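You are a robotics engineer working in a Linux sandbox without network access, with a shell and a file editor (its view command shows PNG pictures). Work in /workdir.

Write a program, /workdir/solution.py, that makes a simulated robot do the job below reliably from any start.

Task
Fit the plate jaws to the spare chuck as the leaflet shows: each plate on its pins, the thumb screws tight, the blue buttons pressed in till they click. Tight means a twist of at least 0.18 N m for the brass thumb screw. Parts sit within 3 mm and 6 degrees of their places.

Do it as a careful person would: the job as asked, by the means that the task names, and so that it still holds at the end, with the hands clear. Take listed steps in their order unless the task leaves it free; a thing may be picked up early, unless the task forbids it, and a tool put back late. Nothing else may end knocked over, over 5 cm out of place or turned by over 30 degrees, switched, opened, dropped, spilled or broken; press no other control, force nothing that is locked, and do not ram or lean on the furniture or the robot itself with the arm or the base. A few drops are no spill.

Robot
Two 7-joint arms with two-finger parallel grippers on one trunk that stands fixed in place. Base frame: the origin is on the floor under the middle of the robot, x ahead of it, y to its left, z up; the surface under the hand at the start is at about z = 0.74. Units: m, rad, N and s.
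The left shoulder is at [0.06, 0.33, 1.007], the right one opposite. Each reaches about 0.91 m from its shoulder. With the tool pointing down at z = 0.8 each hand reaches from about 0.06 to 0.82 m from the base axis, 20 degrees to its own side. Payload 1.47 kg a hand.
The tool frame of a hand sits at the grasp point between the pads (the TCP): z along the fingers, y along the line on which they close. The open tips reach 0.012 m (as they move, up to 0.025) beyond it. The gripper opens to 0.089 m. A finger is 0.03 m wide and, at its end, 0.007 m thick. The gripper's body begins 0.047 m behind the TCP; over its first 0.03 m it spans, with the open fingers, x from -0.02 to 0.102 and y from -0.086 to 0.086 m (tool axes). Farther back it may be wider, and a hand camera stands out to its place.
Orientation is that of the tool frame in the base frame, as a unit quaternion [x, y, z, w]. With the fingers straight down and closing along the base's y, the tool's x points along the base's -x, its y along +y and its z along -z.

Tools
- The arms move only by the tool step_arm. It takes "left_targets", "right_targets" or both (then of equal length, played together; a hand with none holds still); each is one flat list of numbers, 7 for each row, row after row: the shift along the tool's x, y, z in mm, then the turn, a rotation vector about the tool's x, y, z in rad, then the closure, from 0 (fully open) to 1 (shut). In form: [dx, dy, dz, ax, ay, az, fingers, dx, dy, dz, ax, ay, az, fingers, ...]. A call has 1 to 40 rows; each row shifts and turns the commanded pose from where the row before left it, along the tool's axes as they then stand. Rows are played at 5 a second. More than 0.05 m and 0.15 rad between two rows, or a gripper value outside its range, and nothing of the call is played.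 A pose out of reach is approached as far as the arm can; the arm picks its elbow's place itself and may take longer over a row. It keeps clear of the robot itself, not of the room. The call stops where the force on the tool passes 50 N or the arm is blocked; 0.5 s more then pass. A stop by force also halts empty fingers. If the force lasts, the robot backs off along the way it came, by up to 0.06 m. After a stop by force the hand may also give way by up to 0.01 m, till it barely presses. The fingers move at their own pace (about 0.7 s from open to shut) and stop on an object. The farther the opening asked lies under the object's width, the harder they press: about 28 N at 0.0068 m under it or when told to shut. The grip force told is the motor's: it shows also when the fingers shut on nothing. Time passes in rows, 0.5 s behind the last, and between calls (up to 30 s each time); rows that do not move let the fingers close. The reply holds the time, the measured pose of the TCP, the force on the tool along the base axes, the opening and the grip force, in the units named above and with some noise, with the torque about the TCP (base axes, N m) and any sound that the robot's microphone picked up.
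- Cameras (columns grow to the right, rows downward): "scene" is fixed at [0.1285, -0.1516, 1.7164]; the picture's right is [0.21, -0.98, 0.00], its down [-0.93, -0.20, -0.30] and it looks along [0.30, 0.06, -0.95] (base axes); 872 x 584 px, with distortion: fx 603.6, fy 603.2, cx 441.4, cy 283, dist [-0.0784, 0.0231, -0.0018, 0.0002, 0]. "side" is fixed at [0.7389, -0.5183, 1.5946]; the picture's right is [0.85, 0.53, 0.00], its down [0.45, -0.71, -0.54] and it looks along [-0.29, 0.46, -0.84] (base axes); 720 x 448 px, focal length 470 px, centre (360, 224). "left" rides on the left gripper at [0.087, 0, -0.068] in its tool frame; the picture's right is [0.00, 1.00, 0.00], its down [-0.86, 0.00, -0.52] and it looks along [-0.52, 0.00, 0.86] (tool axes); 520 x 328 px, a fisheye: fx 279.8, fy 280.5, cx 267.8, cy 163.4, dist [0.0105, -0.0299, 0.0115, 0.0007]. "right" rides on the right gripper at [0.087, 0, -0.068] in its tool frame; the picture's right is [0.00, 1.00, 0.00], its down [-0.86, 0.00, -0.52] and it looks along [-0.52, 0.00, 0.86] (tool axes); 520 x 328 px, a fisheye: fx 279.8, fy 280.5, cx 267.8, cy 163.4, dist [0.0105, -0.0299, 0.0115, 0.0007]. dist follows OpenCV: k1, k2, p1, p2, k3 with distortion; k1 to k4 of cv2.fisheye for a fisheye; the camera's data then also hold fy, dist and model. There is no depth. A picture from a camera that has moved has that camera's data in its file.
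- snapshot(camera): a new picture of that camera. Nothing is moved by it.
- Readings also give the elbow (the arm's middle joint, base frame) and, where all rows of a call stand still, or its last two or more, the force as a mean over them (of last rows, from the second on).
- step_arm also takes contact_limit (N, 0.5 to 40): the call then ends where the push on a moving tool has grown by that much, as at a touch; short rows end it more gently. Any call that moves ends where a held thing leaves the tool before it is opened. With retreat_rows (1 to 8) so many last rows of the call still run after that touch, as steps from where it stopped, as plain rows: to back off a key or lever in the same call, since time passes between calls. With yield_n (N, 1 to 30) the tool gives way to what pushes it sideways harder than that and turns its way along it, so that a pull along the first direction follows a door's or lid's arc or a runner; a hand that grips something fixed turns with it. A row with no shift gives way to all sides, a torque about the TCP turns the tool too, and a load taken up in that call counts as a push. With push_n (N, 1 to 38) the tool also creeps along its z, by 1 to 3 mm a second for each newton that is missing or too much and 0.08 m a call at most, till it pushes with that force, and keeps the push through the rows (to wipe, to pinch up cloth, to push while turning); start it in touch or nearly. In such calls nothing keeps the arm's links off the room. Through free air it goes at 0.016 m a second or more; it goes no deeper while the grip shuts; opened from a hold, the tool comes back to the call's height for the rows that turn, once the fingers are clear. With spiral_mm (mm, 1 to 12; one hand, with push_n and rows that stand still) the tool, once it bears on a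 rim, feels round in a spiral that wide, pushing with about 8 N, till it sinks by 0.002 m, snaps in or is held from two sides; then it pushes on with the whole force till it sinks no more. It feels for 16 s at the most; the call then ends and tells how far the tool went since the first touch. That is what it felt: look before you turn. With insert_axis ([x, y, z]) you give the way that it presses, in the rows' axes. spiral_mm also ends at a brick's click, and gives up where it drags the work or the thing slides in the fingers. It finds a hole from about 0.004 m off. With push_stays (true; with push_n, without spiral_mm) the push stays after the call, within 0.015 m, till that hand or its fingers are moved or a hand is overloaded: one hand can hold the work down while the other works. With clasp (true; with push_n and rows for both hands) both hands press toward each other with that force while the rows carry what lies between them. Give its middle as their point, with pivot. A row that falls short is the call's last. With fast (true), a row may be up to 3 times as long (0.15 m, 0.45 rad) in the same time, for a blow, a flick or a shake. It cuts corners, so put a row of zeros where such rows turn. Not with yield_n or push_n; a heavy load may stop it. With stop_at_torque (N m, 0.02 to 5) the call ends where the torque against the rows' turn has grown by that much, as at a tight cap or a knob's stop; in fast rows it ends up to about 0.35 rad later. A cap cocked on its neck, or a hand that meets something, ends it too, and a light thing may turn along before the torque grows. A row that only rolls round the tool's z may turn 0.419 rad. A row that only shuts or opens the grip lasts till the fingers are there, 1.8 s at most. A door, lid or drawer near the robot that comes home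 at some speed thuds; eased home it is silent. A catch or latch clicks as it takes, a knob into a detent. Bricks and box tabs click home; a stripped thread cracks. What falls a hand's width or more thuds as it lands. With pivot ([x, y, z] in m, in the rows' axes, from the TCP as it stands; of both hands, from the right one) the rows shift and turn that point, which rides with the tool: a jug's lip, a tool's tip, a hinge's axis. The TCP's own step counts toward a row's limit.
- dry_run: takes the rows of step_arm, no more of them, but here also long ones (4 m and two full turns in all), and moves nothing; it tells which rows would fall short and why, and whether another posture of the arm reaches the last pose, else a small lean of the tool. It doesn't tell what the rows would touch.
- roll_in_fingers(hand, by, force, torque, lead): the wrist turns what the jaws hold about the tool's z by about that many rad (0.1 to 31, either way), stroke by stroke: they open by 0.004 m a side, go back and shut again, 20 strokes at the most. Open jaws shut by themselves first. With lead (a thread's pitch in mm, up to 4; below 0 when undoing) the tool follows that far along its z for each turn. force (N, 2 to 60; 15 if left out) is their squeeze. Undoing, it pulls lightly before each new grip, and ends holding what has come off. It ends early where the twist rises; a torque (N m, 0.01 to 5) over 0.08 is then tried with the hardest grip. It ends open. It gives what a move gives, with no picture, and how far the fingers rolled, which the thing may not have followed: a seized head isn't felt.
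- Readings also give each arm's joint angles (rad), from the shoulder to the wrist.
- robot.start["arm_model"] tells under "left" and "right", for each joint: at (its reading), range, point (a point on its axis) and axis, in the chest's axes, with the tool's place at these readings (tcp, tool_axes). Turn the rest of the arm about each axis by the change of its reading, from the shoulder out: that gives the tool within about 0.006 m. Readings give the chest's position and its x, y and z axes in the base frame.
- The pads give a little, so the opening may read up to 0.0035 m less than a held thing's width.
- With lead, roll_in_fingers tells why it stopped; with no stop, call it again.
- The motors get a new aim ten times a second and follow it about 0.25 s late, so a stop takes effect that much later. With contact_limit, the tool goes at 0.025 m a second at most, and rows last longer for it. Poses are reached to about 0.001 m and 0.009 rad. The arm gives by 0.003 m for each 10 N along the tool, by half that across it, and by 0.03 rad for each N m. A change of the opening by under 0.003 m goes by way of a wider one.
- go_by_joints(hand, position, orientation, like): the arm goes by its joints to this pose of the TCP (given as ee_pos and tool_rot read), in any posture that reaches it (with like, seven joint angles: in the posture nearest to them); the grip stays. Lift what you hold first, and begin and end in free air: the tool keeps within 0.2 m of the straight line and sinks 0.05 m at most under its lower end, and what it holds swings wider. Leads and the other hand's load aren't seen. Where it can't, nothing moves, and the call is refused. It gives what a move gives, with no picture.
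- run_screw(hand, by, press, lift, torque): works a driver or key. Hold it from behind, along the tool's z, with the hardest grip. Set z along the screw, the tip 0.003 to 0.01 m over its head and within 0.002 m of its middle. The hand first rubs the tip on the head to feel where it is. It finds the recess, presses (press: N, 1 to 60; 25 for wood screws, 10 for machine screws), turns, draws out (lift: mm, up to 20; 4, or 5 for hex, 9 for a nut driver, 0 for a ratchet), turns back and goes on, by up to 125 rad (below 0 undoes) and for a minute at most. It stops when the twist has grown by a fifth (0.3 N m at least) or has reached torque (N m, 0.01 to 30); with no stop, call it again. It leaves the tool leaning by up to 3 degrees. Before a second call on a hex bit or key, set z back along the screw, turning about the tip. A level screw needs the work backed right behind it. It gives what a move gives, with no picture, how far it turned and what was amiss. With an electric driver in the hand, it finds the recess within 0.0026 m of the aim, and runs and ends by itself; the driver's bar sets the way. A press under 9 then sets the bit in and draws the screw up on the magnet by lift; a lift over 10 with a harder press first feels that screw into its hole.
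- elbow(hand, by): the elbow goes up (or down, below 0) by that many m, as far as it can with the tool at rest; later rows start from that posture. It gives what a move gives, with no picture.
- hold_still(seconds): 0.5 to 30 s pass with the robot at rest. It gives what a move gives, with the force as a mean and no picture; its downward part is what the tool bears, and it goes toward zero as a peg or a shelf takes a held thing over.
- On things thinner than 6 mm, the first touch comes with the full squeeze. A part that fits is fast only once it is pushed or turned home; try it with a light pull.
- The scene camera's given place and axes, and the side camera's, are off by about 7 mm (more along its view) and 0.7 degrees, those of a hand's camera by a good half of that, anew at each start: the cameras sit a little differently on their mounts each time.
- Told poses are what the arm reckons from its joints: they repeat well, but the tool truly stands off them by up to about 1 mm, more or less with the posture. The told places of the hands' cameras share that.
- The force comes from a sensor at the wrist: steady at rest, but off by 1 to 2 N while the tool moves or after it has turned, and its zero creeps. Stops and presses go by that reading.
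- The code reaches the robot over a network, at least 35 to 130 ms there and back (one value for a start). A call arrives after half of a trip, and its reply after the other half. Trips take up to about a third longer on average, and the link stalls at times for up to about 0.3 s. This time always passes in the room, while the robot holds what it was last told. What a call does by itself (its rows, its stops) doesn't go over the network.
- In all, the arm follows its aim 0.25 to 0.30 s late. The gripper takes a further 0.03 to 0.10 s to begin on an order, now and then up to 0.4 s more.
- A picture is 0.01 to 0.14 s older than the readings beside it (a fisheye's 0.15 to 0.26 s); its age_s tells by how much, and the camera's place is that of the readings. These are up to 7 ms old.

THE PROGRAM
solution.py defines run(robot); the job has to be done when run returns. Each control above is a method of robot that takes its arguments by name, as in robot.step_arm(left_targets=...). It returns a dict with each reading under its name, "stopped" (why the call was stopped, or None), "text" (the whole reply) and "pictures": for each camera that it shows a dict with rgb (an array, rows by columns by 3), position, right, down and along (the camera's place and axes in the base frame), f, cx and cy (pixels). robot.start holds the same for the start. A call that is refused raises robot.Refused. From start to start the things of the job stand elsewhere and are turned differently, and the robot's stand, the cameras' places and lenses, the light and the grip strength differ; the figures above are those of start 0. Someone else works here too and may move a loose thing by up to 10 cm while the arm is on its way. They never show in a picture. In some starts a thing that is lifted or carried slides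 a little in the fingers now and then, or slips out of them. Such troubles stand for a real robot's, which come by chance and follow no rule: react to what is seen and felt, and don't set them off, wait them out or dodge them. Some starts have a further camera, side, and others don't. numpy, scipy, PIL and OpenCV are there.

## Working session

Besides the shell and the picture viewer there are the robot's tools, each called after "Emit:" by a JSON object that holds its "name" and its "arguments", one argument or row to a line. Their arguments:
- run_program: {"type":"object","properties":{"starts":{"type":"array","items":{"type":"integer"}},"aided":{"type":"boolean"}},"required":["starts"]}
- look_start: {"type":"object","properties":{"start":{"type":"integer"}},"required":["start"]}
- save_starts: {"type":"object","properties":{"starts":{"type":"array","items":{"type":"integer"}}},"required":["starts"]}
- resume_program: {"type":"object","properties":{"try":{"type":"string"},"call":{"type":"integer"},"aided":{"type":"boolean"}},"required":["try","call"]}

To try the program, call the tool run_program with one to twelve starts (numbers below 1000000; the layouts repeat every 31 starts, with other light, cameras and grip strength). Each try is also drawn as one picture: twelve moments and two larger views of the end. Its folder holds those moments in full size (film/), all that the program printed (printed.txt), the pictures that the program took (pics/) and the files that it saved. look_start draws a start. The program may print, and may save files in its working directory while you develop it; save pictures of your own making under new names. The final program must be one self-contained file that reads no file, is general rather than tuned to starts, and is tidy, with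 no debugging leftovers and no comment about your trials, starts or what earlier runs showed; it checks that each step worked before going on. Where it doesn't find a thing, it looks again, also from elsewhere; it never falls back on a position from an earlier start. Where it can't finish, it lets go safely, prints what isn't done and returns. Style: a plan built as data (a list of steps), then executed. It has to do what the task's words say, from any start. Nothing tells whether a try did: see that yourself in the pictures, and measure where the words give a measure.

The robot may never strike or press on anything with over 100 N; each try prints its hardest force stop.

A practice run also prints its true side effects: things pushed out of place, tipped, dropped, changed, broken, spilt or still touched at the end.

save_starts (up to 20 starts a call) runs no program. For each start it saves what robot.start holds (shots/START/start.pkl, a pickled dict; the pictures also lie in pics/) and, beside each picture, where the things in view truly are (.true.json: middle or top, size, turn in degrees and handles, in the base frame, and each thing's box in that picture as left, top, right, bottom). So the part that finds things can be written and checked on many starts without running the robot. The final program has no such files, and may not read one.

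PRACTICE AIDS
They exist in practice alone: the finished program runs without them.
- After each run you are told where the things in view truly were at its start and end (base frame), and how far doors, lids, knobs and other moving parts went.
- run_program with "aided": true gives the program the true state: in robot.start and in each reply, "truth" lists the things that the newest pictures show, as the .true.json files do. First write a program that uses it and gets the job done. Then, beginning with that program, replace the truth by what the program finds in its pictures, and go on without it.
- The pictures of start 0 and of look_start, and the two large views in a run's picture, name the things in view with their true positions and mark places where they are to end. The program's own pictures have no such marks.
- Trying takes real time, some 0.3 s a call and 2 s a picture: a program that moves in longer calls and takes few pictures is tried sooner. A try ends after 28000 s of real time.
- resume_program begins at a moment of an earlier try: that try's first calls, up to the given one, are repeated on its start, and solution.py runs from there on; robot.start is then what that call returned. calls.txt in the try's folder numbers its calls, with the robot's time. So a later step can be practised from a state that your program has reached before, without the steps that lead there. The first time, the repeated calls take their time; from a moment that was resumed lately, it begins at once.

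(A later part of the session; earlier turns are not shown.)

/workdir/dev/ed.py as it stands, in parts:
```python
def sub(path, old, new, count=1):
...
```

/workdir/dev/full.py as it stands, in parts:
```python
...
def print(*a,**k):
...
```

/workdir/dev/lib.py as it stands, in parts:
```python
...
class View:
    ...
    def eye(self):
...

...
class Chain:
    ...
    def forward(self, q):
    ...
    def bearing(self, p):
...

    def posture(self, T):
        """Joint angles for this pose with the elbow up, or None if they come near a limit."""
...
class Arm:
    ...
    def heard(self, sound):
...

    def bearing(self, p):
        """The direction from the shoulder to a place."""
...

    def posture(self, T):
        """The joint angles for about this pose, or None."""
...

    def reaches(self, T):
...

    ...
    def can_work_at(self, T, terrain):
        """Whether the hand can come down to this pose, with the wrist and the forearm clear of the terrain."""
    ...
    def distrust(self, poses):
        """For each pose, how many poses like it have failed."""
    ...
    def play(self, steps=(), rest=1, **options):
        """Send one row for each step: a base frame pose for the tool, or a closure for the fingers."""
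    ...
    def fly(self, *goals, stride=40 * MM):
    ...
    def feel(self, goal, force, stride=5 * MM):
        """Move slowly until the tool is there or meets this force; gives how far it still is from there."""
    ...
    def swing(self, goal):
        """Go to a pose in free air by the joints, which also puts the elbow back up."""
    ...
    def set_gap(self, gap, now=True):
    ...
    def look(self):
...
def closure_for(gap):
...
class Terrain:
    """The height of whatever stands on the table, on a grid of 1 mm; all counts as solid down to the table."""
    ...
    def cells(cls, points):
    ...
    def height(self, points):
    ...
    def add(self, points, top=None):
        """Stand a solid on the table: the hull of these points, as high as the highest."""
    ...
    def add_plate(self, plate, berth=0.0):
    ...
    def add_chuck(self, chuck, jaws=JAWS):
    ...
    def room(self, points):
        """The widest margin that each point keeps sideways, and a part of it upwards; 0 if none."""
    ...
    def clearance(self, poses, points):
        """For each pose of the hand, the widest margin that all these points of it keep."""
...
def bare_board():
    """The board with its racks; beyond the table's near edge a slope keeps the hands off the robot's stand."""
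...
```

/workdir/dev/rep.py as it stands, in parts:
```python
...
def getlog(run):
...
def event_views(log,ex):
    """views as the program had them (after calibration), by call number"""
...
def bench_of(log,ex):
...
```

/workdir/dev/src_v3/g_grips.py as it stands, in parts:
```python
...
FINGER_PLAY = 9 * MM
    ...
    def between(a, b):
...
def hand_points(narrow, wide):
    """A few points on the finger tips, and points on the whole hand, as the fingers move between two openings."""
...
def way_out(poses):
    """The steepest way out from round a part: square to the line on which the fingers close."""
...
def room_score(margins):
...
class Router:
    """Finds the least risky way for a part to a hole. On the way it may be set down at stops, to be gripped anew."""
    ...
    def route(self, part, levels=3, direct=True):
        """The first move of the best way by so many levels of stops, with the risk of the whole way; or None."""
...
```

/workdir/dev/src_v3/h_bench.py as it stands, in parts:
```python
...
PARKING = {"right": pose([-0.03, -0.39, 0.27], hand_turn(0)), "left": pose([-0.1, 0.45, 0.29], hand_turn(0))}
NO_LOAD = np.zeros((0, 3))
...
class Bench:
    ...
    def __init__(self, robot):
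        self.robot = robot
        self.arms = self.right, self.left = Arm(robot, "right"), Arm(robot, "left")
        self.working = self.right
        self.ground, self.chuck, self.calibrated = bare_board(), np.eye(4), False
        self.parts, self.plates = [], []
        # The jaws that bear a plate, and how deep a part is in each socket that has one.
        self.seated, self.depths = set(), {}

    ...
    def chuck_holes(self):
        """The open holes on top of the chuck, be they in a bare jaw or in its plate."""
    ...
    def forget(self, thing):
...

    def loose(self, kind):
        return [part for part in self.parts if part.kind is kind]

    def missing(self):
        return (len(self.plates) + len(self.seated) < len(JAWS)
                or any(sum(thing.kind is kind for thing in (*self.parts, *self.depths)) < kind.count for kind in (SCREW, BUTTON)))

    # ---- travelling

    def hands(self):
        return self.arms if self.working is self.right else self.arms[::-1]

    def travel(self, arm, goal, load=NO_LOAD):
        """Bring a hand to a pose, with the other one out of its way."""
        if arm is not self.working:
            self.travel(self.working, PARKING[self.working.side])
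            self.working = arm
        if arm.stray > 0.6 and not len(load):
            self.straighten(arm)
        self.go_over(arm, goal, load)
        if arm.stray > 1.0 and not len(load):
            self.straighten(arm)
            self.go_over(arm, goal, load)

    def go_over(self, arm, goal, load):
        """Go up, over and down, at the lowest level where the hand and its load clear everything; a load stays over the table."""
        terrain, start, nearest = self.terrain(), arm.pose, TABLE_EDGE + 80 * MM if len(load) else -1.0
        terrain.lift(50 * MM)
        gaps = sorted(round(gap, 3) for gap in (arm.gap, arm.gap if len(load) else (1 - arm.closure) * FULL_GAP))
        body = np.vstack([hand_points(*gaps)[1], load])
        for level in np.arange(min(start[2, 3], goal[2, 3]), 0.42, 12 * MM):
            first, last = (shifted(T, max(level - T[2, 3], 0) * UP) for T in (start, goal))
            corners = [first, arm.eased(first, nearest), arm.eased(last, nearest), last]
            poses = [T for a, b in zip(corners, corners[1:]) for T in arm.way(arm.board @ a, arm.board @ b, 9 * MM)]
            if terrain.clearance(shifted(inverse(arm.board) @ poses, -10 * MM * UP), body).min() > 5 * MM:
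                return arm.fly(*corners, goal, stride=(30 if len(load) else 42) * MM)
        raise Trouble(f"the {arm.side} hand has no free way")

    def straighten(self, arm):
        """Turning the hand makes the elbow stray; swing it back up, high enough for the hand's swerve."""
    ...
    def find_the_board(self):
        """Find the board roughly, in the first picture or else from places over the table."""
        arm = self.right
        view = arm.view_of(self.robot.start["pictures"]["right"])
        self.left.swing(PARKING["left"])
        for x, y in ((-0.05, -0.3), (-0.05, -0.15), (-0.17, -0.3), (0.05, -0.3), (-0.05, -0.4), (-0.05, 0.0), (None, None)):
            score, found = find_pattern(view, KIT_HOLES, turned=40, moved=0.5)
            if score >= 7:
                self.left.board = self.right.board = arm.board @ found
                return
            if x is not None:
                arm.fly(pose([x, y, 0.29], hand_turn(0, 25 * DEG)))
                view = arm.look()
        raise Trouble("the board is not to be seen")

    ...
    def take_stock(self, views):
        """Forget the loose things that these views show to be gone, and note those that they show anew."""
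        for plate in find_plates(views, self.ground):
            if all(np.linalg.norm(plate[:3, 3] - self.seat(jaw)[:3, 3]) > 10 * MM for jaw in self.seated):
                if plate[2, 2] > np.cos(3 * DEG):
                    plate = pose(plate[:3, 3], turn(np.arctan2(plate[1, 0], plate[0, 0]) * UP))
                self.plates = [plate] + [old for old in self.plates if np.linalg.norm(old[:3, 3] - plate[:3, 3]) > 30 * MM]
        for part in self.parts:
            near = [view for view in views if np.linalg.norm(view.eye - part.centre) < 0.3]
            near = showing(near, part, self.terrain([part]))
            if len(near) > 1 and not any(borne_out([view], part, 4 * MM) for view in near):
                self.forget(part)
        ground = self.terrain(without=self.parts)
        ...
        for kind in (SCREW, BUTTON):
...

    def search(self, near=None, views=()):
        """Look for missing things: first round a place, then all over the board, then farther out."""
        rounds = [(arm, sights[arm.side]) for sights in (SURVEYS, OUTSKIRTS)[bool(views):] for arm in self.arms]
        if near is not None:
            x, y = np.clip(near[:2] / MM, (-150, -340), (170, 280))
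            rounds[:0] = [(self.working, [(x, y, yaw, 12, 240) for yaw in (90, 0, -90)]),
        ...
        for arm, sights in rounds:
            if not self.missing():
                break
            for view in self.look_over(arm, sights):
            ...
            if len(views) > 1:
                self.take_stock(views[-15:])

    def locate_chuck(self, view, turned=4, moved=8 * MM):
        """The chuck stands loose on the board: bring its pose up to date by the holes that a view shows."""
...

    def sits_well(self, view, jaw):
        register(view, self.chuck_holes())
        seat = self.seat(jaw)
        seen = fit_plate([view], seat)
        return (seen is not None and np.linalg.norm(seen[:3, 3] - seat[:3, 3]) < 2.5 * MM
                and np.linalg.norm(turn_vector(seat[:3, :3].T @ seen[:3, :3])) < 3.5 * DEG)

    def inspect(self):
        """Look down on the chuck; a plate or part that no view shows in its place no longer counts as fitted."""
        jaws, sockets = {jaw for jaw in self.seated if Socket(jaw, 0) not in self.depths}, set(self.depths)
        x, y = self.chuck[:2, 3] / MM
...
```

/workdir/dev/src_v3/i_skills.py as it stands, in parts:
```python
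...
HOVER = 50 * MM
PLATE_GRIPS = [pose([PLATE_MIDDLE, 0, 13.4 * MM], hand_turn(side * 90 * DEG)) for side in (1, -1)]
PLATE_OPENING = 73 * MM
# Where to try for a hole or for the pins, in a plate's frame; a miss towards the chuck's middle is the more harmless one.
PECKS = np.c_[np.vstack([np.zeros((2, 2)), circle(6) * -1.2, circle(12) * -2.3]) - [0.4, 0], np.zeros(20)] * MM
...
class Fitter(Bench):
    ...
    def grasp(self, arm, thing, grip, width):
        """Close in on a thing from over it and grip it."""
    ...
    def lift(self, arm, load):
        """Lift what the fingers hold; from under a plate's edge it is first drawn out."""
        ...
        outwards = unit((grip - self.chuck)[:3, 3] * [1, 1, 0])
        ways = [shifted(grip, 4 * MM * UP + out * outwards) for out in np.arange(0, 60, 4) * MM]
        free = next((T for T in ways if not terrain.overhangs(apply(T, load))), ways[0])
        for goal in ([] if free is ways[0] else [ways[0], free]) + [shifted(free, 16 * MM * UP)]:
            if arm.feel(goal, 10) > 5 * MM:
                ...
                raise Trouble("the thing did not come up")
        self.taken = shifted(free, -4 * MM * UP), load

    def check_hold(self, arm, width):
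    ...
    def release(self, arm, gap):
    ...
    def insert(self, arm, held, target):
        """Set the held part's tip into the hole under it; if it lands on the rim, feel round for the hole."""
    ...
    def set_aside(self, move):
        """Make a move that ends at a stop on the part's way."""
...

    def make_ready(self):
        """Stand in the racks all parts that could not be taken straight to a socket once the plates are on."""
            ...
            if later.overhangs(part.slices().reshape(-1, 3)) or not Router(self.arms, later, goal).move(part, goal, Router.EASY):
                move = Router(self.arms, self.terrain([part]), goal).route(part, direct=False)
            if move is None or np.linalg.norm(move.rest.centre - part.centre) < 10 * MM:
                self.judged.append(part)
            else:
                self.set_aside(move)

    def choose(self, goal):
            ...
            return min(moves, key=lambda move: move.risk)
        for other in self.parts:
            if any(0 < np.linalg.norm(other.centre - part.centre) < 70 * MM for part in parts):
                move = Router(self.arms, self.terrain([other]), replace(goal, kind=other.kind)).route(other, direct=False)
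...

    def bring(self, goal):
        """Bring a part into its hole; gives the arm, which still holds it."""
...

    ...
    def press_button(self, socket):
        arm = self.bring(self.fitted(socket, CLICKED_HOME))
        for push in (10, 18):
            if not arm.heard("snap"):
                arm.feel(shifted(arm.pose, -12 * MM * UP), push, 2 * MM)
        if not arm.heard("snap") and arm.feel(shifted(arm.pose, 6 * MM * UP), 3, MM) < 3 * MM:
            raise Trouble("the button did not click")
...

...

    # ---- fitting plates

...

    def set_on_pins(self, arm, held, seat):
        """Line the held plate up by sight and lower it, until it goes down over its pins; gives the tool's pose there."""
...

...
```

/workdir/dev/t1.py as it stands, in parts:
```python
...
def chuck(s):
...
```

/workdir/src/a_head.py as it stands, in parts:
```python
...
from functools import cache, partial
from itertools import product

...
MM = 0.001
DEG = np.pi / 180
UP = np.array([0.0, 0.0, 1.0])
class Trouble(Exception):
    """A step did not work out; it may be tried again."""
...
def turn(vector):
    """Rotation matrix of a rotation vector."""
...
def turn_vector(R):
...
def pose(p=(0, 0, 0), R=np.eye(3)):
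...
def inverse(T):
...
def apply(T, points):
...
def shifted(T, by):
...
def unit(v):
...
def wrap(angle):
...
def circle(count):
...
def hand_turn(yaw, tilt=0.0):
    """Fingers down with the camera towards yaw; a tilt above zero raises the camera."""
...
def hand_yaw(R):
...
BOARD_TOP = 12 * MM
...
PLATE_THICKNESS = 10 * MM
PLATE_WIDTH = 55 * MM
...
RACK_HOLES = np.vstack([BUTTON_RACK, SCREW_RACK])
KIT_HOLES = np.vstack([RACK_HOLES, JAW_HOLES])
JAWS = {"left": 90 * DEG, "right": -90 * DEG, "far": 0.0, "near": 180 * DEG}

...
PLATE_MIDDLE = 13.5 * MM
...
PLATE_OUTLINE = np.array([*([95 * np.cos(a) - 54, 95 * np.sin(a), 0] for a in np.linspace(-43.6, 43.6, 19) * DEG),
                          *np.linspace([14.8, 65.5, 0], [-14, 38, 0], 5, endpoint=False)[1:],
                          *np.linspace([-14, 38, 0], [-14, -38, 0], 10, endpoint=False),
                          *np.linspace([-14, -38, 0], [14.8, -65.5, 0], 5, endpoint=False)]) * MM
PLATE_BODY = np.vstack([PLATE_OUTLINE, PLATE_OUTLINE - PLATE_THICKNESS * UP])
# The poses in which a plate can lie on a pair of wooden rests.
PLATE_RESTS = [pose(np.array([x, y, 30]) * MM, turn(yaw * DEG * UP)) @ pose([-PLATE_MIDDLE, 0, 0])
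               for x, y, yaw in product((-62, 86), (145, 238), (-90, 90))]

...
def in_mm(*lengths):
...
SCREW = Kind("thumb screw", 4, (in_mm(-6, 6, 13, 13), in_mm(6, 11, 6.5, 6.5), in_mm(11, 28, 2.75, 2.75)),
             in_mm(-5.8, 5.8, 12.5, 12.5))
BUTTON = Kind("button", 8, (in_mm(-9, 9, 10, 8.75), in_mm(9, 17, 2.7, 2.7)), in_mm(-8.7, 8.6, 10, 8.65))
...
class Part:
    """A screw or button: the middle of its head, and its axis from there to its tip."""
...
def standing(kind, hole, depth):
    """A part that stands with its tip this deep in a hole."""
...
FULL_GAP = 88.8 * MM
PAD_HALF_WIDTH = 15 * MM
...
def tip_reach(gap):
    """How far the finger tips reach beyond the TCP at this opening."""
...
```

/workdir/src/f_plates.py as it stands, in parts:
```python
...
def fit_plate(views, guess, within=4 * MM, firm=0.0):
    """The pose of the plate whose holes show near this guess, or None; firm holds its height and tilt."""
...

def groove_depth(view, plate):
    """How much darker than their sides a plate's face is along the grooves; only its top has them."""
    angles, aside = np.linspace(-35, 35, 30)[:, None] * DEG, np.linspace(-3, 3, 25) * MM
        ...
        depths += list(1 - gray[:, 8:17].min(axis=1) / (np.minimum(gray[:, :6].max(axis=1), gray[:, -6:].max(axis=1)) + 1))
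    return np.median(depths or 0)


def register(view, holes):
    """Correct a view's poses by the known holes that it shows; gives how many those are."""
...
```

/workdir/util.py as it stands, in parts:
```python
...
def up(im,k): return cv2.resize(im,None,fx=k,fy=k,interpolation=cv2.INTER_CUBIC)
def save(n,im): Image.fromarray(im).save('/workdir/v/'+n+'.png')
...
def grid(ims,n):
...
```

```bash
cd /workdir && python - <<'E'
import sys; sys.path.insert(0,'dev')
from ed import *
sub('a_head.py','JAWS = {"left": 90 * DEG, "right": -90 * DEG,','JAWS = {"right": -90 * DEG, "left": 90 * DEG,')
sub('f_plates.py','''def groove_depth(view, plate):
    """How much darker than their sides a plate's face is along the grooves; only its top has them."""''','''def shows_top(view, plate):
    """Whether this face of a plate has the two dark grooves; its underside has none."""''')
sub('f_plates.py','return np.median(depths or 0)','return np.median(depths or 0) > 0.055')

# ---- grips on plates
open('src/g_grips.py','a').write('''# ---------------------------------------------------------------- choosing how to hold a plate

def plate_grip(offset, tilt, side):
    """The tool's pose in a plate's frame: the fingers across it, with their lowest corners just over its underside."""
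    reach = tip_reach(PLATE_WIDTH) * np.cos(tilt) + PAD_HALF_WIDTH * np.sin(tilt)
    return pose([PLATE_MIDDLE, offset, reach + 2 * MM - PLATE_THICKNESS], hand_turn(side * 90 * DEG, tilt))


PLATE_OPENING = PLATE_WIDTH + FINGER_PLAY
PLATE_GRIPS = np.array([plate_grip(offset, tilt * DEG, side)
                        for tilt, offset, side in product((0, 20, 40), in_mm(0, 10, -10, 20, -20), (1, -1))])
# The plain grips are good for setting a plate on its pins; the others only get it out of tight places.
PLAIN_GRIPS = PLATE_GRIPS[:6]


def awkwardness(grips):
    return np.abs(grips[..., 1, 3]) / (7 * MM) + 5 * grips[..., 2, 0]


def plate_load(grip):
    return apply(inverse(grip), PLATE_BODY)


def middle_of(plate):
    return apply(plate, [PLATE_MIDDLE, 0, 0])


def slides(plate, arms, terrain, floor):
    """Level shifts of a plate that run into nothing on the floor; first those that give the hand the most room."""
    middle = middle_of(plate)
    flat = pose([*middle[:2], BOARD_TOP + PLATE_THICKNESS], turn(np.arctan2(plate[1, 0], plate[0, 0]) * UP))
    flat = flat @ pose([-PLATE_MIDDLE, 0, 0])
    grips = np.array([T for T in flat @ PLATE_GRIPS if any(arm.reaches(T) for arm in arms)] or flat @ PLATE_GRIPS)
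    hands = np.array([apply(shifted(T, 2 * MM * UP), hand_points(PLATE_WIDTH, PLATE_OPENING)[1][::3]) for T in grips])
    rim = apply(plate, PLATE_OUTLINE - (PLATE_THICKNESS - 2.5 * MM) * UP)
    rim += 2 * MM * unit(middle - rim) * [1, 1, 0]
    rim, costs = rim[rim[:, 2] > floor.height(rim)], {}
    for heading in np.c_[circle(24), np.zeros(24)]:
        for length in np.arange(4, 101, 4):
            shift = heading * length * MM
            if np.any(rim[:, 2] < floor.height(rim + shift)) or floor.height(middle + shift - [20 * MM, 0, 0]) < 5 * MM:
                break
            if length % 8 == 4 and length > 4:
                cramps = np.sqrt(np.sum(terrain.room(hands + shift) < 3 * MM, axis=1)) + 0.3 * awkwardness(inverse(flat) @ grips)
                costs[tuple(shift)] = cramps.min() + length / 80
    return [np.array(shift) for shift in sorted(costs, key=costs.get)]


''')

# ---- bench
sub('h_bench.py','''        self.parts, self.plates = [], []
''','''        # The loose things, and how many plates, screws and buttons the last search did not find.
        self.parts, self.plates, self.unfound = [], [], np.zeros(3)
''')
between('h_bench.py','    def missing(self):','    # ---- travelling','''    def missing(self):
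        """How many plates, screws and buttons are not accounted for."""
        return np.maximum([len(JAWS) - len(self.plates) - len(self.seated),
                           *(kind.count - sum(thing.kind is kind for thing in (*self.parts, *self.depths))
                             for kind in (SCREW, BUTTON))], 0)

''')
between('h_bench.py','    def go_over(self','        terrain, start, nearest','''    def go_over(self, arm, goal, load=NO_LOAD, down=True):
        """Go up, over and down, at the lowest level where the hand and its load clear everything; a load stays over the table."""
''')
sub('h_bench.py','return arm.fly(*corners, goal, stride','return arm.fly(*corners, goal if down else last, stride')
sub('h_bench.py','''        self.go_over(arm, goal, load)
        if arm.stray > 1.0 and not len(load):
            self.straighten(arm)
            self.go_over(arm, goal, load)
''','''        self.go_over(arm, goal, load)
        if arm.stray > 1.0 and not len(load):
            self.straighten(arm)
            self.go_over(arm, goal)
''')
sub('h_bench.py','''        self.left.swing(PARKING["left"])
''','''        for each in self.arms:
            each.swing(PARKING[each.side])
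''')
sub('h_bench.py','''if np.linalg.norm(old[:3, 3] - plate[:3, 3]) > 30 * MM]
''','''if np.linalg.norm(old[:3, 3] - plate[:3, 3]) > 30 * MM]
        del self.plates[len(JAWS) - len(self.seated):]
''')
sub('h_bench.py','''        """Look for missing things: first round a place, then all over the board, then farther out."""''','''        """Look for missing things: first round a place, then all over the board, then farther out.

        A search round a place is for what has just gone missing, not for what the last search could not find either.
        """''')
sub('h_bench.py','''            if not self.missing():
                break''','''            if np.all(self.missing() <= (0 if near is None else self.unfound)):
                break''')
sub('h_bench.py','''                self.take_stock(views[-15:])
''','''                self.take_stock(views[-15:])
        self.unfound = self.missing()
''')
between('h_bench.py','    def sits_well(self','    def inspect(self','''    def sits_well(self, view, jaw):
        """Whether a plate shows on a jaw's pins; until it is screwed down it may hang a little over the jaw's end."""
        register(view, self.chuck_holes())
        seen = fit_plate([view], self.seat(jaw))
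        if seen is None:
            return False
        off = inverse(self.seat(jaw)) @ seen
        return np.linalg.norm(off[:3, 3]) < 3.3 * MM and np.all(np.abs(turn_vector(off[:3, :3]) / DEG - [0, 3.3, 0]) < (3, 6.5, 3))

''')

# ---- skills
sub('i_skills.py','''PLATE_GRIPS = [pose([PLATE_MIDDLE, 0, 13.4 * MM], hand_turn(side * 90 * DEG)) for side in (1, -1)]
PLATE_OPENING = 73 * MM
''','')
sub('i_skills.py','''        ways = [shifted(grip, 4 * MM * UP + out * outwards) for out''','''        ways = [shifted(grip, 9 * MM * UP + out * outwards) for out''')
sub('i_skills.py','''[shifted(free, 16 * MM * UP)]:''','''[shifted(free, 11 * MM * UP)]:''')
sub('i_skills.py','''self.taken = shifted(free, -4 * MM * UP), load''','''self.taken = shifted(free, -9 * MM * UP), load''')
sub('i_skills.py','''    def make_ready(self):''','''    def move_aside(self, parts):
        """The first move that takes one of these parts to a free place in the racks, or None."""
        for part in parts:
            in_the_air = standing(part.kind, self.chuck[:3, 3] + 140 * MM * UP, 0)
            move = Router(self.arms, self.terrain([part]), in_the_air).route(part, direct=False)
            if move and np.linalg.norm(move.rest.centre - part.centre) > 10 * MM:
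                return move
        return None

    def make_ready(self):''')
sub('i_skills.py','''                move = Router(self.arms, self.terrain([part]), goal).route(part, direct=False)
            if move is None or np.linalg.norm(move.rest.centre - part.centre) < 10 * MM:
                self.judged.append(part)
            else:
                self.set_aside(move)
''','''                move = self.move_aside([part])
            if move:
                self.set_aside(move)
            else:
                self.judged.append(part)
''')
between('i_skills.py','        for other in self.parts:\n            if any(0 <','    def bring(self','''        move = self.move_aside(other for other in self.parts
                               if any(0 < np.linalg.norm(other.centre - part.centre) < 70 * MM for part in parts))
        if move is None:
            self.forget(parts[0])
            raise Trouble(f"no {goal.kind.name} can be gripped where it lies")
        return move

''')
between('i_skills.py','        for push in (10, 18):','        if not arm.heard("snap") and arm.feel','''        for attempt, push in enumerate((10, 18, 18)):
            if not arm.heard("snap"):
                if attempt:
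                    # Let go for a moment, so that a button that is held askew can right itself in its hole.
                    arm.play([closure_for(2 * BUTTON.radius + FINGER_PLAY), 1.0])
                arm.feel(shifted(arm.pose, -12 * MM * UP), push, 2 * MM)
''')
between('i_skills.py','    # ---- fitting plates','    def set_on_pins','''    # ---- moving and fitting plates

    def choose_plate(self, plates, grips, seat=None):
        """The arm, the plate and the grip with the most room, of those that can go on to the seat if one is given; or None."""
        choices = []
        for plate in plates:
            terrain = self.terrain([plate])
            rooms = room_score(terrain.clearance(shifted(plate @ grips, MM * UP), hand_points(PLATE_WIDTH, PLATE_OPENING)[1]))
            costs = awkwardness(grips) - rooms + np.linalg.norm(middle_of(plate) - self.chuck[:3, 3]) - 30 * plate[2, 3]
            for arm in self.arms:
                choices += zip(costs + 2 * (arm is self.right) + 4 * arm.distrust(plate @ grips), repeat((arm, plate, terrain)), grips)
        for cost, (arm, plate, terrain), grip in sorted(choices, key=lambda choice: choice[0]):
            if cost < np.inf and all(arm.can_work_at(T @ grip, terrain) for T in (plate, seat) if T is not None):
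                return arm, plate, grip
        return None

    def take_plate(self, arm, plate, grip):
        """Grip a plate where it now shows and lift it; gives whether it has its top side up."""
        arm.set_gap(PLATE_OPENING, now=False)
        self.travel(arm, shifted(plate @ grip, HOVER * way_out(plate @ grip)))
        view = arm.look()
        seen = fit_plate([view], plate, 5 * MM, firm=1)
        if seen is None:
            self.forget(plate)
            raise Trouble("the plate is no longer where it was")
        self.grasp(arm, plate, seen @ grip, PLATE_WIDTH)
        self.lift(arm, plate_load(grip))
        return shows_top(view, seen)

    def rest_plate(self, arm, grip):
        """Lay the held plate on a free pair of rests."""
        terrain, load = self.terrain(), plate_load(grip)
        body = np.vstack([load, hand_points(PLATE_WIDTH, PLATE_OPENING)[1]])
        rooms = terrain.clearance(shifted(PLATE_RESTS @ grip, 4 * MM * UP), body)
        rest = next((PLATE_RESTS[k] for k in np.argsort(-rooms, kind="stable")
                     if rooms[k] and arm.can_work_at(PLATE_RESTS[k] @ grip, terrain)), None)
        if rest is None:
            raise Trouble("no rest is free for the plate")
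        self.travel(arm, shifted(rest @ grip, 20 * MM * UP), load)
        arm.feel(shifted(rest @ grip, -MM * UP), 4)
        self.check_hold(arm, PLATE_WIDTH)
        self.release(arm, PLATE_OPENING)
        self.plates.insert(0, rest)

    def meeting(self, arm, helper, grip):
        """Where a hand can hold a plate's end up to the helper: its pose, and the helper's before, in and after its grip."""
        terrain, load, body = self.terrain(), plate_load(grip), hand_points(PLATE_THICKNESS, PLATE_OPENING)[1]
        pinch = pose(middle_of(inverse(grip)) + [-40 * MM - tip_reach(PLATE_THICKNESS), 0, PLATE_THICKNESS / 2], np.roll(np.eye(3), 1, 0))
        steps = np.array([pinch @ pose(-HOVER * UP), *(pinch @ pose(R=turn(angle * UP)) for angle in np.linspace(0, -np.pi, 13))])
        for z, y, x, swerve in product((0.1, 0.13, 0.16), (0.2, 0.15), (0.0, -0.07, 0.07), (0, 25, -25)):
            T = pose([x, y, z], hand_turn(((90 if arm is self.left else -90) + swerve) * DEG, -45 * DEG))
            if (terrain.clearance(shifted(T, -25 * MM * UP)[None], np.vstack([body, load]))[0]
                    and terrain.clearance(shifted(T @ steps, -15 * MM * UP), body).all()
                    and arm.can_work_at(T, terrain) and all(helper.can_work_at(step, terrain) for step in T @ steps)):
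                return T, T @ steps
        raise Trouble("the hands have no place to turn the plate over")

    def turn_over(self, arm, grip):
        """The other hand takes the held plate by its end, rolls it over and gives it back; gives the new grip."""
        helper = self.hands()[1]
        holding, (waiting, pinch, *roll) = self.meeting(arm, helper, grip)
        self.travel(arm, holding, plate_load(grip))
        helper.set_gap(40 * MM, now=False)
        self.go_over(helper, waiting)
        try:
            self.grasp(helper, None, pinch, PLATE_THICKNESS)
            arm.set_gap(FULL_GAP)
            arm.fly(holding @ pose(-HOVER * UP), stride=15 * MM)
            helper.play(helper.board @ roll)
            self.check_hold(helper, PLATE_THICKNESS)
            self.grasp(arm, None, holding @ pose(-MM * UP), PLATE_WIDTH)
        finally:
            helper.set_gap(40 * MM)
            helper.move(helper.pose @ pose(-HOVER * UP), stride=15 * MM)
            self.go_over(helper, PARKING[helper.side])
        return pose([2 * PLATE_MIDDLE, 0, MM], turn(np.pi * UP)) @ grip

    def drag(self, plate):
        """Press the shut fingers on a plate that cannot be gripped, and slide it to where the hand has more room."""
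        terrain, floor, body = self.terrain([plate]), Terrain(self.ground.heights), hand_points(0, 0)[1]
        floor.add_chuck(self.chuck, jaws=())
        for other in self.plates:
            if other is not plate:
                floor.add_plate(other)
        presses = np.array([pose(apply(plate, [PLATE_MIDDLE, y, 0]), hand_turn(yaw * DEG, tilt * DEG))
                            @ pose([PAD_HALF_WIDTH * (tilt > 0), 0, -tip_reach(0)])
                            for y, tilt, yaw in product(in_mm(0, 20, -20, 40, -40), (0, 25), range(0, 360, 45))])
        for shift in slides(plate, self.arms, terrain, floor)[:12]:
            rooms = np.min([terrain.clearance(shifted(presses, share * shift + 5 * MM * UP), body) for share in (0, 0.5, 1)], axis=0)
            for press, arm in product(presses[rooms > 2 * MM], self.hands()):
                if not arm.distrust(press) and all(arm.can_work_at(T, terrain) for T in (press, shifted(press, shift))):
                    arm.set_gap(0, now=False)
                    self.travel(arm, shifted(press, 25 * MM * UP))
                    self.forget(plate)
                    arm.feel(shifted(press, -10 * MM * UP), 4)
                    arm.move(shifted(arm.pose, shift), stride=4 * MM, push_n=9, insert_axis=(-arm.pose[2, :3]).tolist())
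                    arm.move(shifted(arm.pose, HOVER * UP), stride=15 * MM)
                    return self.search(middle_of(plate) + shift)
        raise Trouble("a plate can neither be gripped nor slid")

    def fit_jaw_plate(self, jaw):
        """Bring a plate onto a jaw. One that has fallen near the chuck comes first: it is freed and turned over as needed."""
        for _ in range(14):
            if not self.plates:
                self.search()
            plates = [plate for plate in self.plates if np.linalg.norm((middle_of(plate) - self.chuck[:3, 3])[:2]) < 0.145] or self.plates
            if not plates:
                raise Trouble("no plate is to be seen")
            plain = self.choose_plate(plates, PLAIN_GRIPS, self.seat(jaw)) or self.choose_plate(plates, PLAIN_GRIPS)
            if choice := plain or self.choose_plate(plates, PLATE_GRIPS):
                arm, plate, grip = choice
                if not self.take_plate(arm, plate, grip) and plain:
                    grip = self.turn_over(arm, grip)
                if plain and arm.can_work_at(self.seat(jaw) @ grip, self.terrain()):
                    return self.seat_plate(arm, grip, jaw)
                self.rest_plate(arm, grip)
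            elif move := self.move_aside(part for part in self.parts
                                         if np.linalg.norm(apply(plates[0], PLATE_OUTLINE) - part.centre, axis=1).min() < 35 * MM):
                self.set_aside(move)
            else:
                self.drag(plates[0])
        raise Trouble("the plate gets no nearer to its jaw")

    def seat_plate(self, arm, grip, jaw):
        """Carry the held plate low to the chuck's side, so that it passes over no other plate, and set it on its pins."""
        seat, load = self.seat(jaw), plate_load(grip)
        beside = self.chuck[:3, 3] + 0.15 * unit(np.round(seat[:3, 0]) + [0, 1.01, 0])
        if arm.pose[1, 3] > 0.12:
            self.go_over(arm, pose(beside + 70 * MM * UP, (seat @ grip)[:3, :3]), load, down=False)
        self.travel(arm, shifted(seat @ grip, 28 * MM * UP), load)
        seated = self.set_on_pins(arm, inverse(grip), seat)
        # The plate's weight lies over the jaw's end. Pushed outwards, it wedges on its pins and stays.
        arm.move(shifted(seated, 2.5 * MM * seat[:3, 0] + 1.5 * MM * UP))
        arm.move(shifted(seated, 2.5 * MM * seat[:3, 0] - 1.5 * MM * UP))
        arm.set_gap(PLATE_WIDTH + 4 * MM)
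        self.release(arm, PLATE_WIDTH + 13 * MM)
        self.seated.add(jaw)
        if not self.sits_well(arm.look(), jaw) and not self.inspect():
            raise Trouble("a plate does not sit on its pins")

''')
sub('a_head.py','from itertools import product','from itertools import product, repeat')
sub('a_head.py','''PLATE_RESTS = [pose(np.array([x, y, 30]) * MM, turn(yaw * DEG * UP)) @ pose([-PLATE_MIDDLE, 0, 0])
               for x, y, yaw in product((-62, 86), (145, 238), (-90, 90))]''','''PLATE_RESTS = np.array([pose(np.array([x, y, 30]) * MM, turn(yaw * DEG * UP)) @ pose([-PLATE_MIDDLE, 0, 0])
                        for x, y, yaw in product((-62, 86), (145, 238), (-90, 90))])''')
E
./build.sh && cat > dev/t31.py <<'E'
import sys; sys.path.insert(0,'dev')
from rep import *
import time, lib
class Did(Exception): pass
def setup(run,g,seated):
    log,ex=getlog(run); V=event_views(log,ex); f=bench_of(log,ex)
    f.ground.lift(bare_board().heights)
    st=[e for e in ex['ev'] if e[1]=='stock' and e[0]<=g[-1]+12][-1]
    f.parts=[Part(SCREW if n.startswith('th') else BUTTON,c,a) for n,c,a in st[2]]
    f.seated=set(seated); views=[V[i] for i in g]
    for v in views: register(v,RACK_HOLES)
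    f.take_stock(views)
    return f
if __name__=='__main__':
  ims=[]
  for run,g,seated in (('034_start38',(132,134,136,138),['right']),('034_start0',(234,236,238),[]),('034_start5',(159,161,163),['right','left','far']),('034_start1',(232,234,236),['right','left','near'])):
    f=setup(run,g,seated)
    for plate in f.plates:
        if np.linalg.norm(middle_of(plate)[:2])>0.145: continue
        t=time.time(); c=f.choose_plate([plate],PLATE_GRIPS)
        print(run,middle_of(plate)*1e3,'grip',c and (c[0].side,c[2][1,3],np.arcsin(c[2][2,0])/DEG),'%.1fs'%(time.time()-t))
        terrain,floor=f.terrain([plate]),Terrain(f.ground.heights); floor.add_chuck(f.chuck,jaws=())
        for o in f.plates:
            if o is not plate: floor.add_plate(o)
        t=time.time(); S=slides(plate,f.arms,terrain,floor); print('   slides',len(S),[ (s[:2]*1e3).round() for s in S[:3]],'%.1fs'%(time.time()-t))
        flat=pose([*middle_of(plate)[:2],0.022],turn(np.arctan2(plate[1,0],plate[0,0])*UP))@pose([-PLATE_MIDDLE,0,0])
        keep=list(f.plates)
        for s in S[:3]:
            q=shifted(flat,s); f.plates=[q if p is plate else p for p in keep]; c=f.choose_plate([q],PLATE_GRIPS); print('      after',c and (c[0].side,c[2][1,3],round(np.arcsin(c[2][2,0])/DEG)))
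        f.plates=keep
        h=f.terrain().heights[170:560,440:900]; im=cv2.applyColorMap(np.clip(h*2800,0,255).astype(np.uint8),cv2.COLORMAP_TURBO)[...,::-1].copy()
        if S: cv2.polylines(im,[(Terrain.cells(apply(shifted(flat,S[0]),PLATE_OUTLINE))-[170,440])[:,::-1].copy()],True,(255,255,255))
        ims.append(im[::-1,::-1])
    for arm,helper in (f.arms,f.arms[::-1]):
        t=time.time()
        try: T,steps=f.meeting(arm,helper,PLAIN_GRIPS[0]); print('   meeting',arm.side,T[:3,3],round(hand_yaw(T)/DEG),arm.posture(T),helper.posture(steps[1]),helper.posture(steps[-1]),'%.1fs'%(time.time()-t))
        except Trouble as e: print('   ',arm.side,e,'%.1fs'%(time.time()-t))
  save('a',grid(ims,3))
E
python dev/t31.py
```

```text
034_start38 [ 4.24 90.15 22.41] grip None 0.0s
   slides 41 [array([-68.,   0.]), array([-52.,   0.]), array([-60.,   0.])] 0.1s
      after ('left', np.float64(0.0), 0)
      after ('left', np.float64(-0.02), 0)
      after ('right', np.float64(0.0), 20)
034_start38 [106.75  67.28  22.69] grip ('left', np.float64(-0.01), np.float64(20.0)) 0.0s
   slides 21 [array([-8.,  8.]), array([-10.,   6.]), array([-12.,   3.])] 0.1s
      after None
      after None
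      after None
    right the hands have no place to turn the plate over 0.1s
    left the hands have no place to turn the plate over 0.7s
034_start0 [-13.39  94.96  30.8 ] grip None 0.0s
   slides 88 [array([-22.,  38.]), array([-31.,  31.]), array([-26.,  45.])] 0.1s
      after ('left', np.float64(0.0), 0)
      after ('left', np.float64(-0.01), 0)
      after ('left', np.float64(0.0), 0)
    right the hands have no place to turn the plate over 0.1s
    left the hands have no place to turn the plate over 0.9s
034_start5 [-112.77   -1.19   32.29] grip None 0.0s
   slides 93 [array([ 0., 92.]), array([ 0., 84.]), array([26., 97.])] 0.1s
      after ('left', np.float64(0.01), 20)
      after ('left', np.float64(0.02), 20)
      after ('left', np.float64(0.02), 20)
    right the hands have no place to turn the plate over 0.1s
    left the hands have no place to turn the plate over 0.8s
034_start1 [131.     3.53  31.38] grip None 0.0s
   slides 102 [array([-14., -14.]), array([-14.,  14.]), array([-14., -24.])] 0.1s
      after None
      after None
      after None
    right the hands have no place to turn the plate over 0.1s
    left the hands have no place to turn the plate over 0.7s
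```

View /workdir/v/a.png

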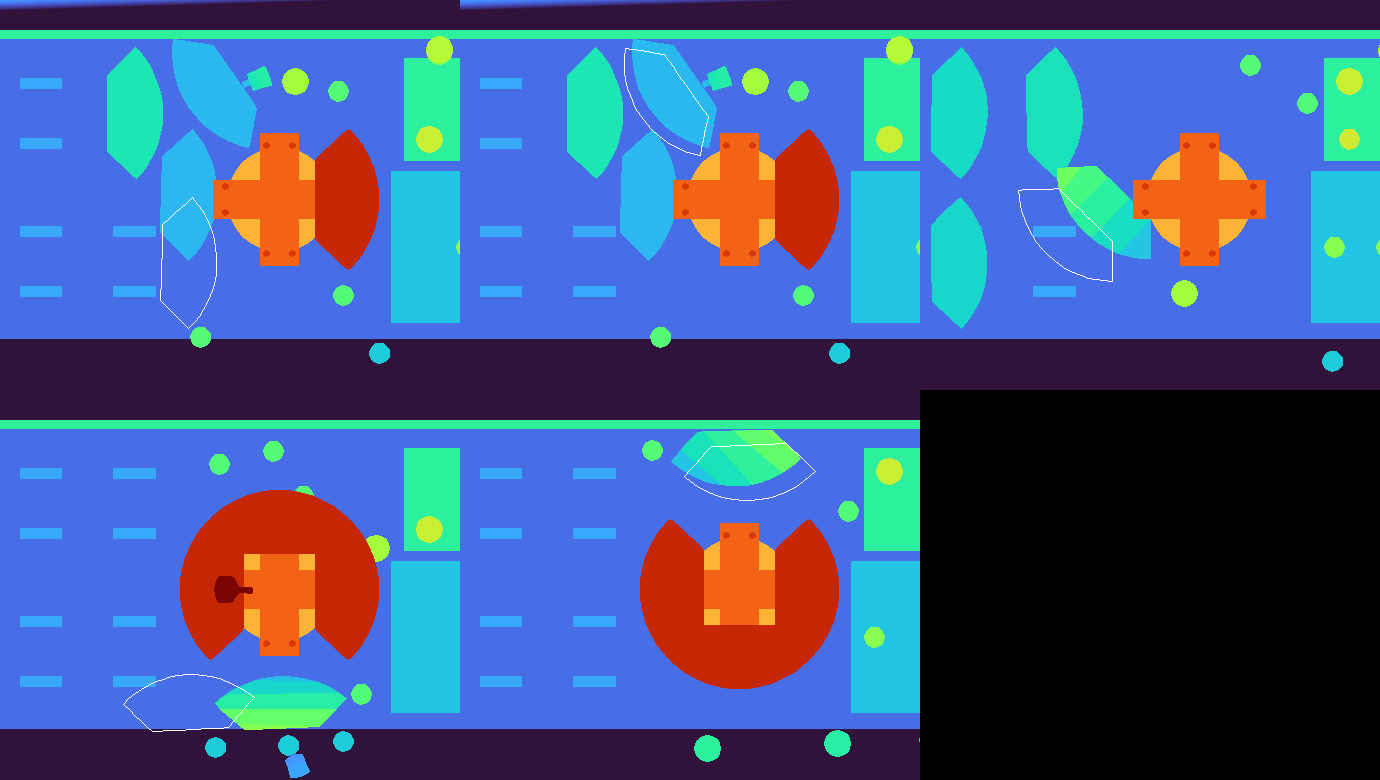

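```bash
cd /workdir && cat > dev/t32.py <<'E'
from t31 import *
f=setup('034_start1',(232,234,236),['right','left','near']); plate=f.plates[0]
print(f.left.board[:3,3], [ (p.centre*1e3).round() for p in f.parts])
flat=pose([*middle_of(plate)[:2],0.022],turn(np.arctan2(plate[1,0],plate[0,0])*UP))@pose([-PLATE_MIDDLE,0,0])
terrain=f.terrain([plate,*f.parts]); body=hand_points(PLATE_WIDTH,PLATE_OPENING)[1]
print('y:',list(range(-80,81,10)))
for x in range(130,85,-5):
    row=[]
    for y in range(-80,81,10):
        q=shifted(flat,np.r_[np.array([x,y])*1e-3-middle_of(flat)[:2],0])
        c=terrain.clearance(shifted(q@PLATE_GRIPS,MM*UP),body)
        ok=[k for k in np.flatnonzero(c) if any(a.can_work_at(q@PLATE_GRIPS[k],terrain) for a in f.arms)]
        row.append('%d/%d'%(len(ok),(c>0).sum()))
    print(x,' '.join('%5s'%r for r in row))
# meeting
def ik(arm,T):
    c=arm.chain; T=arm.board@T; bearing=c.bearing(T[:3,3])
    q=np.array([c.sense*bearing,0.2,0,1.9,0,1.1,c.sense*wrap(bearing-hand_yaw(T[:3,:3]))]); free=[0,1,3,4,5,6]
    for _ in range(40):
        now,points,axes=c.forward(q); miss=np.r_[T[:3,3]-now[:3,3],0.3*cv2.Rodrigues(T[:3,:3]@now[:3,:3].T)[0][:,0]]
        if np.linalg.norm(miss)<5e-4: return q
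        J=np.vstack([np.cross(axes,now[:3,3]-points).T,0.3*axes.T])[:,free]; step=np.linalg.solve(J.T@J+1e-4*np.eye(6),J.T@miss); q[free]+=step*min(1,0.4/np.abs(step).max())
grip=PLAIN_GRIPS[0]
pinch = pose(middle_of(inverse(grip)) + [-40 * MM - tip_reach(PLATE_THICKNESS), 0, PLATE_THICKNESS / 2], np.roll(np.eye(3), 1, 0)); print(pinch)
T=pose([0,0.17,0.12],hand_turn(90*DEG,-45*DEG)); print(ik(f.left,T))
t=f.terrain(); body=hand_points(PLATE_THICKNESS, PLATE_OPENING)[1]
print(t.clearance(shifted(T,-25*MM*UP)[None],np.vstack([body,plate_load(grip)])), f.left.can_work_at(T,t))
for a in np.linspace(0,-np.pi,7):
    S=T@pinch@pose(R=turn(a*UP)); print(round(a/DEG),round(hand_yaw(S)/DEG),ik(f.right,S),f.right.reaches(S),f.right.can_work_at(S,t),t.clearance(shifted(S,-15*MM*UP)[None],body))
print(f.right.chain.limits.T)
E
cd dev && python t32.py
```

```text
[0.43 0.04 0.74] [array([ 118., -150.,   45.]), array([ 118., -220.,   43.]), array([ -48., -135.,   34.]), array([ -48., -239.,   34.]), array([  78., -109.,   29.]), array([139.,  87.,  29.]), array([-150., -190.,   17.]), array([-104., -291.,   16.]), array([-154.,  -98.,   27.]), array([  65., -271.,   40.]), array([-159.,   32.,   28.])]
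y: [-80, -70, -60, -50, -40, -30, -20, -10, 0, 10, 20, 30, 40, 50, 60, 70, 80]
130   0/0   0/0   0/0   0/0   0/0   0/0   0/0   0/0   0/0   0/0   0/0   0/0   0/0   0/0   0/0   0/0   0/0
125   0/0   0/0   0/0   0/0   0/0   0/0   0/0   0/0   0/0   0/0   0/0   0/0   0/0   0/0   0/0   0/0   0/0
120   0/0   0/0   0/0   0/0   0/0   0/0   0/0   0/0   0/0   0/0   0/0   0/0   0/0   0/0   0/0   0/0   0/0
115   0/0   0/0   0/0   0/0   0/0   0/0   0/0   0/0   0/0   0/0   0/0   0/0   0/0   0/0   0/0   1/1   2/2
110   2/2   0/0   0/0   0/0   0/0   0/0   0/0   0/0   0/0   0/0   0/0   0/0   0/0   0/0   0/0   0/0   1/1
105   2/2   0/0   0/0   0/0   0/0   0/0   0/0   0/0   0/0   0/0   0/0   0/0   0/0   0/0   0/0   0/0   0/0
100   1/1   0/0   0/0   0/0   0/0   0/0   0/0   0/0   0/0   0/0   0/0   0/0   0/0   0/0   0/0   0/0   0/0
95   0/0   0/0   0/0   0/0   0/0   0/0   0/0   0/0   0/0   0/0   0/0   0/0   0/0   0/0   0/0   0/0   0/0
90   0/0   0/0   0/0   0/0   0/0   0/0   0/0   0/0   0/0   0/0   0/0   0/0   0/0   0/0   0/0   0/0   0/0
[[ 0.    0.    1.   -0.06]
 [ 1.    0.    0.    0.  ]
 [ 0.    1.    0.    0.02]
 [ 0.    0.    0.    1.  ]]
[-0.04  0.    0.    2.49  1.01  0.99  0.8 ]
[0.01] True
0 0 [ 0.81  0.31  0.    2.04  1.3   0.53 -0.28] True True [0.01]
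-30 39 [ 0.81  0.31  0.    2.04  1.3   0.53 -0.8 ] True True [0.01]
-60 68 [ 0.81  0.31  0.    2.04  1.3   0.53 -1.33] True True [0.01]
-90 90 [ 0.81  0.31  0.    2.04  1.3   0.53 -1.85] True True [0.01]
-120 112 [ 0.81  0.31  0.    2.04  1.3   0.53 -2.37] True True [0.01]
-150 141 [ 0.81  0.31  0.    2.04  1.3   0.53 -2.9 ] False False [0.01]
-180 180 [ 0.81  0.31  0.    2.04  1.3   0.53 -3.42] False False [0.01]
[[-3.05 -2.02 -3.05 -0.05 -3.05 -1.66 -3.05]
 [ 3.05  2.06  3.05  3.16  3.05  3.11  3.05]]
```

```bash
cd /workdir && cat > dev/t33.py <<'E'
from t31 import *
f=setup('034_start1',(232,234,236),['right','left','near'])
grip=PLAIN_GRIPS[0]; t=f.terrain()
pinch = pose(middle_of(inverse(grip)) + [-40 * MM - tip_reach(PLATE_THICKNESS), 0, PLATE_THICKNESS / 2], np.roll(np.eye(3), 1, 0))
steps = np.array([pinch @ pose(-HOVER * UP), *(pinch @ pose(R=turn(angle * UP)) for angle in np.linspace(0, -np.pi, 3))])
for arm,helper in (f.arms[::-1],f.arms):
  for tilt,sw in product((45,60,70),(-30,-15,0,15,30)):
    row=[]
    for bx,by in product((0.385,0.485,0.585),(-0.115,0.035)):
        for a in f.arms: a.board=pose([bx,by,0.74])
        n=0
        for x,y in product((0,-0.07,0.07),(0.2,0.14)):
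            T=pose([x,y,0.13],hand_turn(((90 if arm is f.left else -90)+sw)*DEG,-tilt*DEG))
            n+=arm.can_work_at(T,t) and all(helper.can_work_at(S,t) for S in T@steps)
        row.append(int(n))
    for a in f.arms: a.board=pose([0.485,-0.04,0.74])
    T=pose([0,0.17,0.13],hand_turn(((90 if arm is f.left else -90)+sw)*DEG,-tilt*DEG))
    print(arm.side,tilt,sw,row,arm.posture(T),helper.posture(T@steps[1]))
E
cd dev && python t33.py
```

```text
left 45 -30 [0, 0, 0, 0, 0, 1] [0.12 0.35 0.   1.99 0.75 1.28 0.77] None
left 45 -15 [0, 0, 0, 0, 0, 0] [0.12 0.24 0.   2.16 0.9  1.1  0.85] [ 0.73  0.19  0.    2.19  1.41  0.4  -0.26]
left 45 0 [0, 0, 0, 0, 0, 0] [0.16 0.13 0.   2.32 1.09 0.91 0.93] [ 0.61  0.27  0.    2.07  1.19  0.68 -0.32]
left 45 15 [0, 0, 0, 0, 0, 0] [0.23 0.04 0.   2.44 1.31 0.7  0.99] [ 0.52  0.4   0.    1.86  1.01  0.94 -0.4 ]
left 45 30 [0, 0, 0, 0, 0, 0] [ 0.34 -0.02  0.    2.52  1.59  0.48  1.01] [ 0.48  0.57  0.    1.59  0.86  1.2  -0.46]
left 60 -30 [2, 3, 5, 5, 5, 5] [0.04 0.49 0.   1.89 0.88 1.49 0.66] [0.81 0.17 0.   2.19 0.42 0.3  0.96]
left 60 -15 [3, 5, 1, 6, 0, 6] [0.02 0.36 0.   2.11 1.06 1.31 0.68] [0.74 0.2  0.   2.1  0.64 0.47 0.48]
left 60 0 [0, 3, 0, 0, 0, 0] [0.04 0.23 0.   2.3  1.28 1.13 0.69] [0.67 0.27 0.   1.97 0.68 0.68 0.18]
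left 60 15 [0, 0, 0, 0, 0, 0] [0.1  0.11 0.   2.46 1.56 0.94 0.67] [ 0.61  0.37  0.    1.79  0.65  0.89 -0.04]
left 60 30 [0, 0, 0, 0, 0, 0] None [ 0.58  0.5   0.    1.57  0.59  1.11 -0.23]
left 70 -30 [6, 6, 6, 6, 4, 4] [-0.01  0.6   0.    1.82  0.95  1.63  0.61] [0.79 0.23 0.   2.01 0.16 0.58 1.2 ]
left 70 -15 [6, 6, 6, 6, 6, 4] [-0.03  0.46  0.    2.07  1.13  1.45  0.6 ] [0.75 0.26 0.   1.94 0.3  0.66 0.8 ]
left 70 0 [2, 6, 1, 6, 0, 3] [-0.03  0.32  0.    2.28  1.36  1.29  0.56] [0.71 0.32 0.   1.84 0.38 0.79 0.47]
left 70 15 [0, 2, 0, 0, 0, 0] [0.02 0.19 0.   2.47 1.65 1.13 0.51] [0.67 0.39 0.   1.71 0.4  0.94 0.19]
left 70 30 [0, 0, 0, 0, 0, 0] None [ 0.65  0.49  0.    1.54  0.39  1.1  -0.05]
right 45 -30 [0, 0, 0, 0, 0, 0] None [0.01 0.38 0.   1.84 0.67 1.42 2.35]
right 45 -15 [0, 0, 0, 0, 0, 0] [0.8  0.39 0.   2.   1.49 0.35 1.29] None
right 45 0 [0, 0, 0, 0, 0, 0] [0.71 0.43 0.   1.94 1.27 0.6  1.24] None
right 45 15 [0, 0, 0, 0, 0, 0] [0.64 0.51 0.   1.8  1.08 0.84 1.18] None
right 45 30 [0, 0, 0, 0, 0, 0] [0.59 0.62 0.   1.61 0.92 1.08 1.11] None
right 60 -30 [0, 0, 0, 0, 0, 0] None [0.12 0.22 0.   1.95 0.51 1.24 2.51]
right 60 -15 [0, 0, 0, 0, 0, 0] None None
right 60 0 [0, 0, 0, 0, 0, 0] [0.64 0.46 0.   1.98 1.67 0.78 0.84] None
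right 60 15 [1, 0, 0, 0, 0, 0] [0.56 0.55 0.   1.82 1.38 1.   0.9 ] None
right 60 30 [3, 0, 3, 0, 1, 0] [0.51 0.69 0.   1.59 1.15 1.24 0.92] None
right 70 -30 [0, 0, 0, 0, 0, 0] None [0.21 0.14 0.   2.01 0.37 1.13 2.65]
right 70 -15 [0, 0, 0, 0, 0, 0] None None
right 70 0 [0, 0, 0, 0, 0, 0] None None
right 70 15 [4, 0, 2, 0, 0, 0] [0.51 0.61 0.   1.82 1.52 1.15 0.76] None
right 70 30 [6, 2, 6, 1, 4, 0] [0.47 0.76 0.   1.57 1.28 1.37 0.83] [ 0.31 -0.21  0.    2.48  0.39  0.64 -2.6 ]
```

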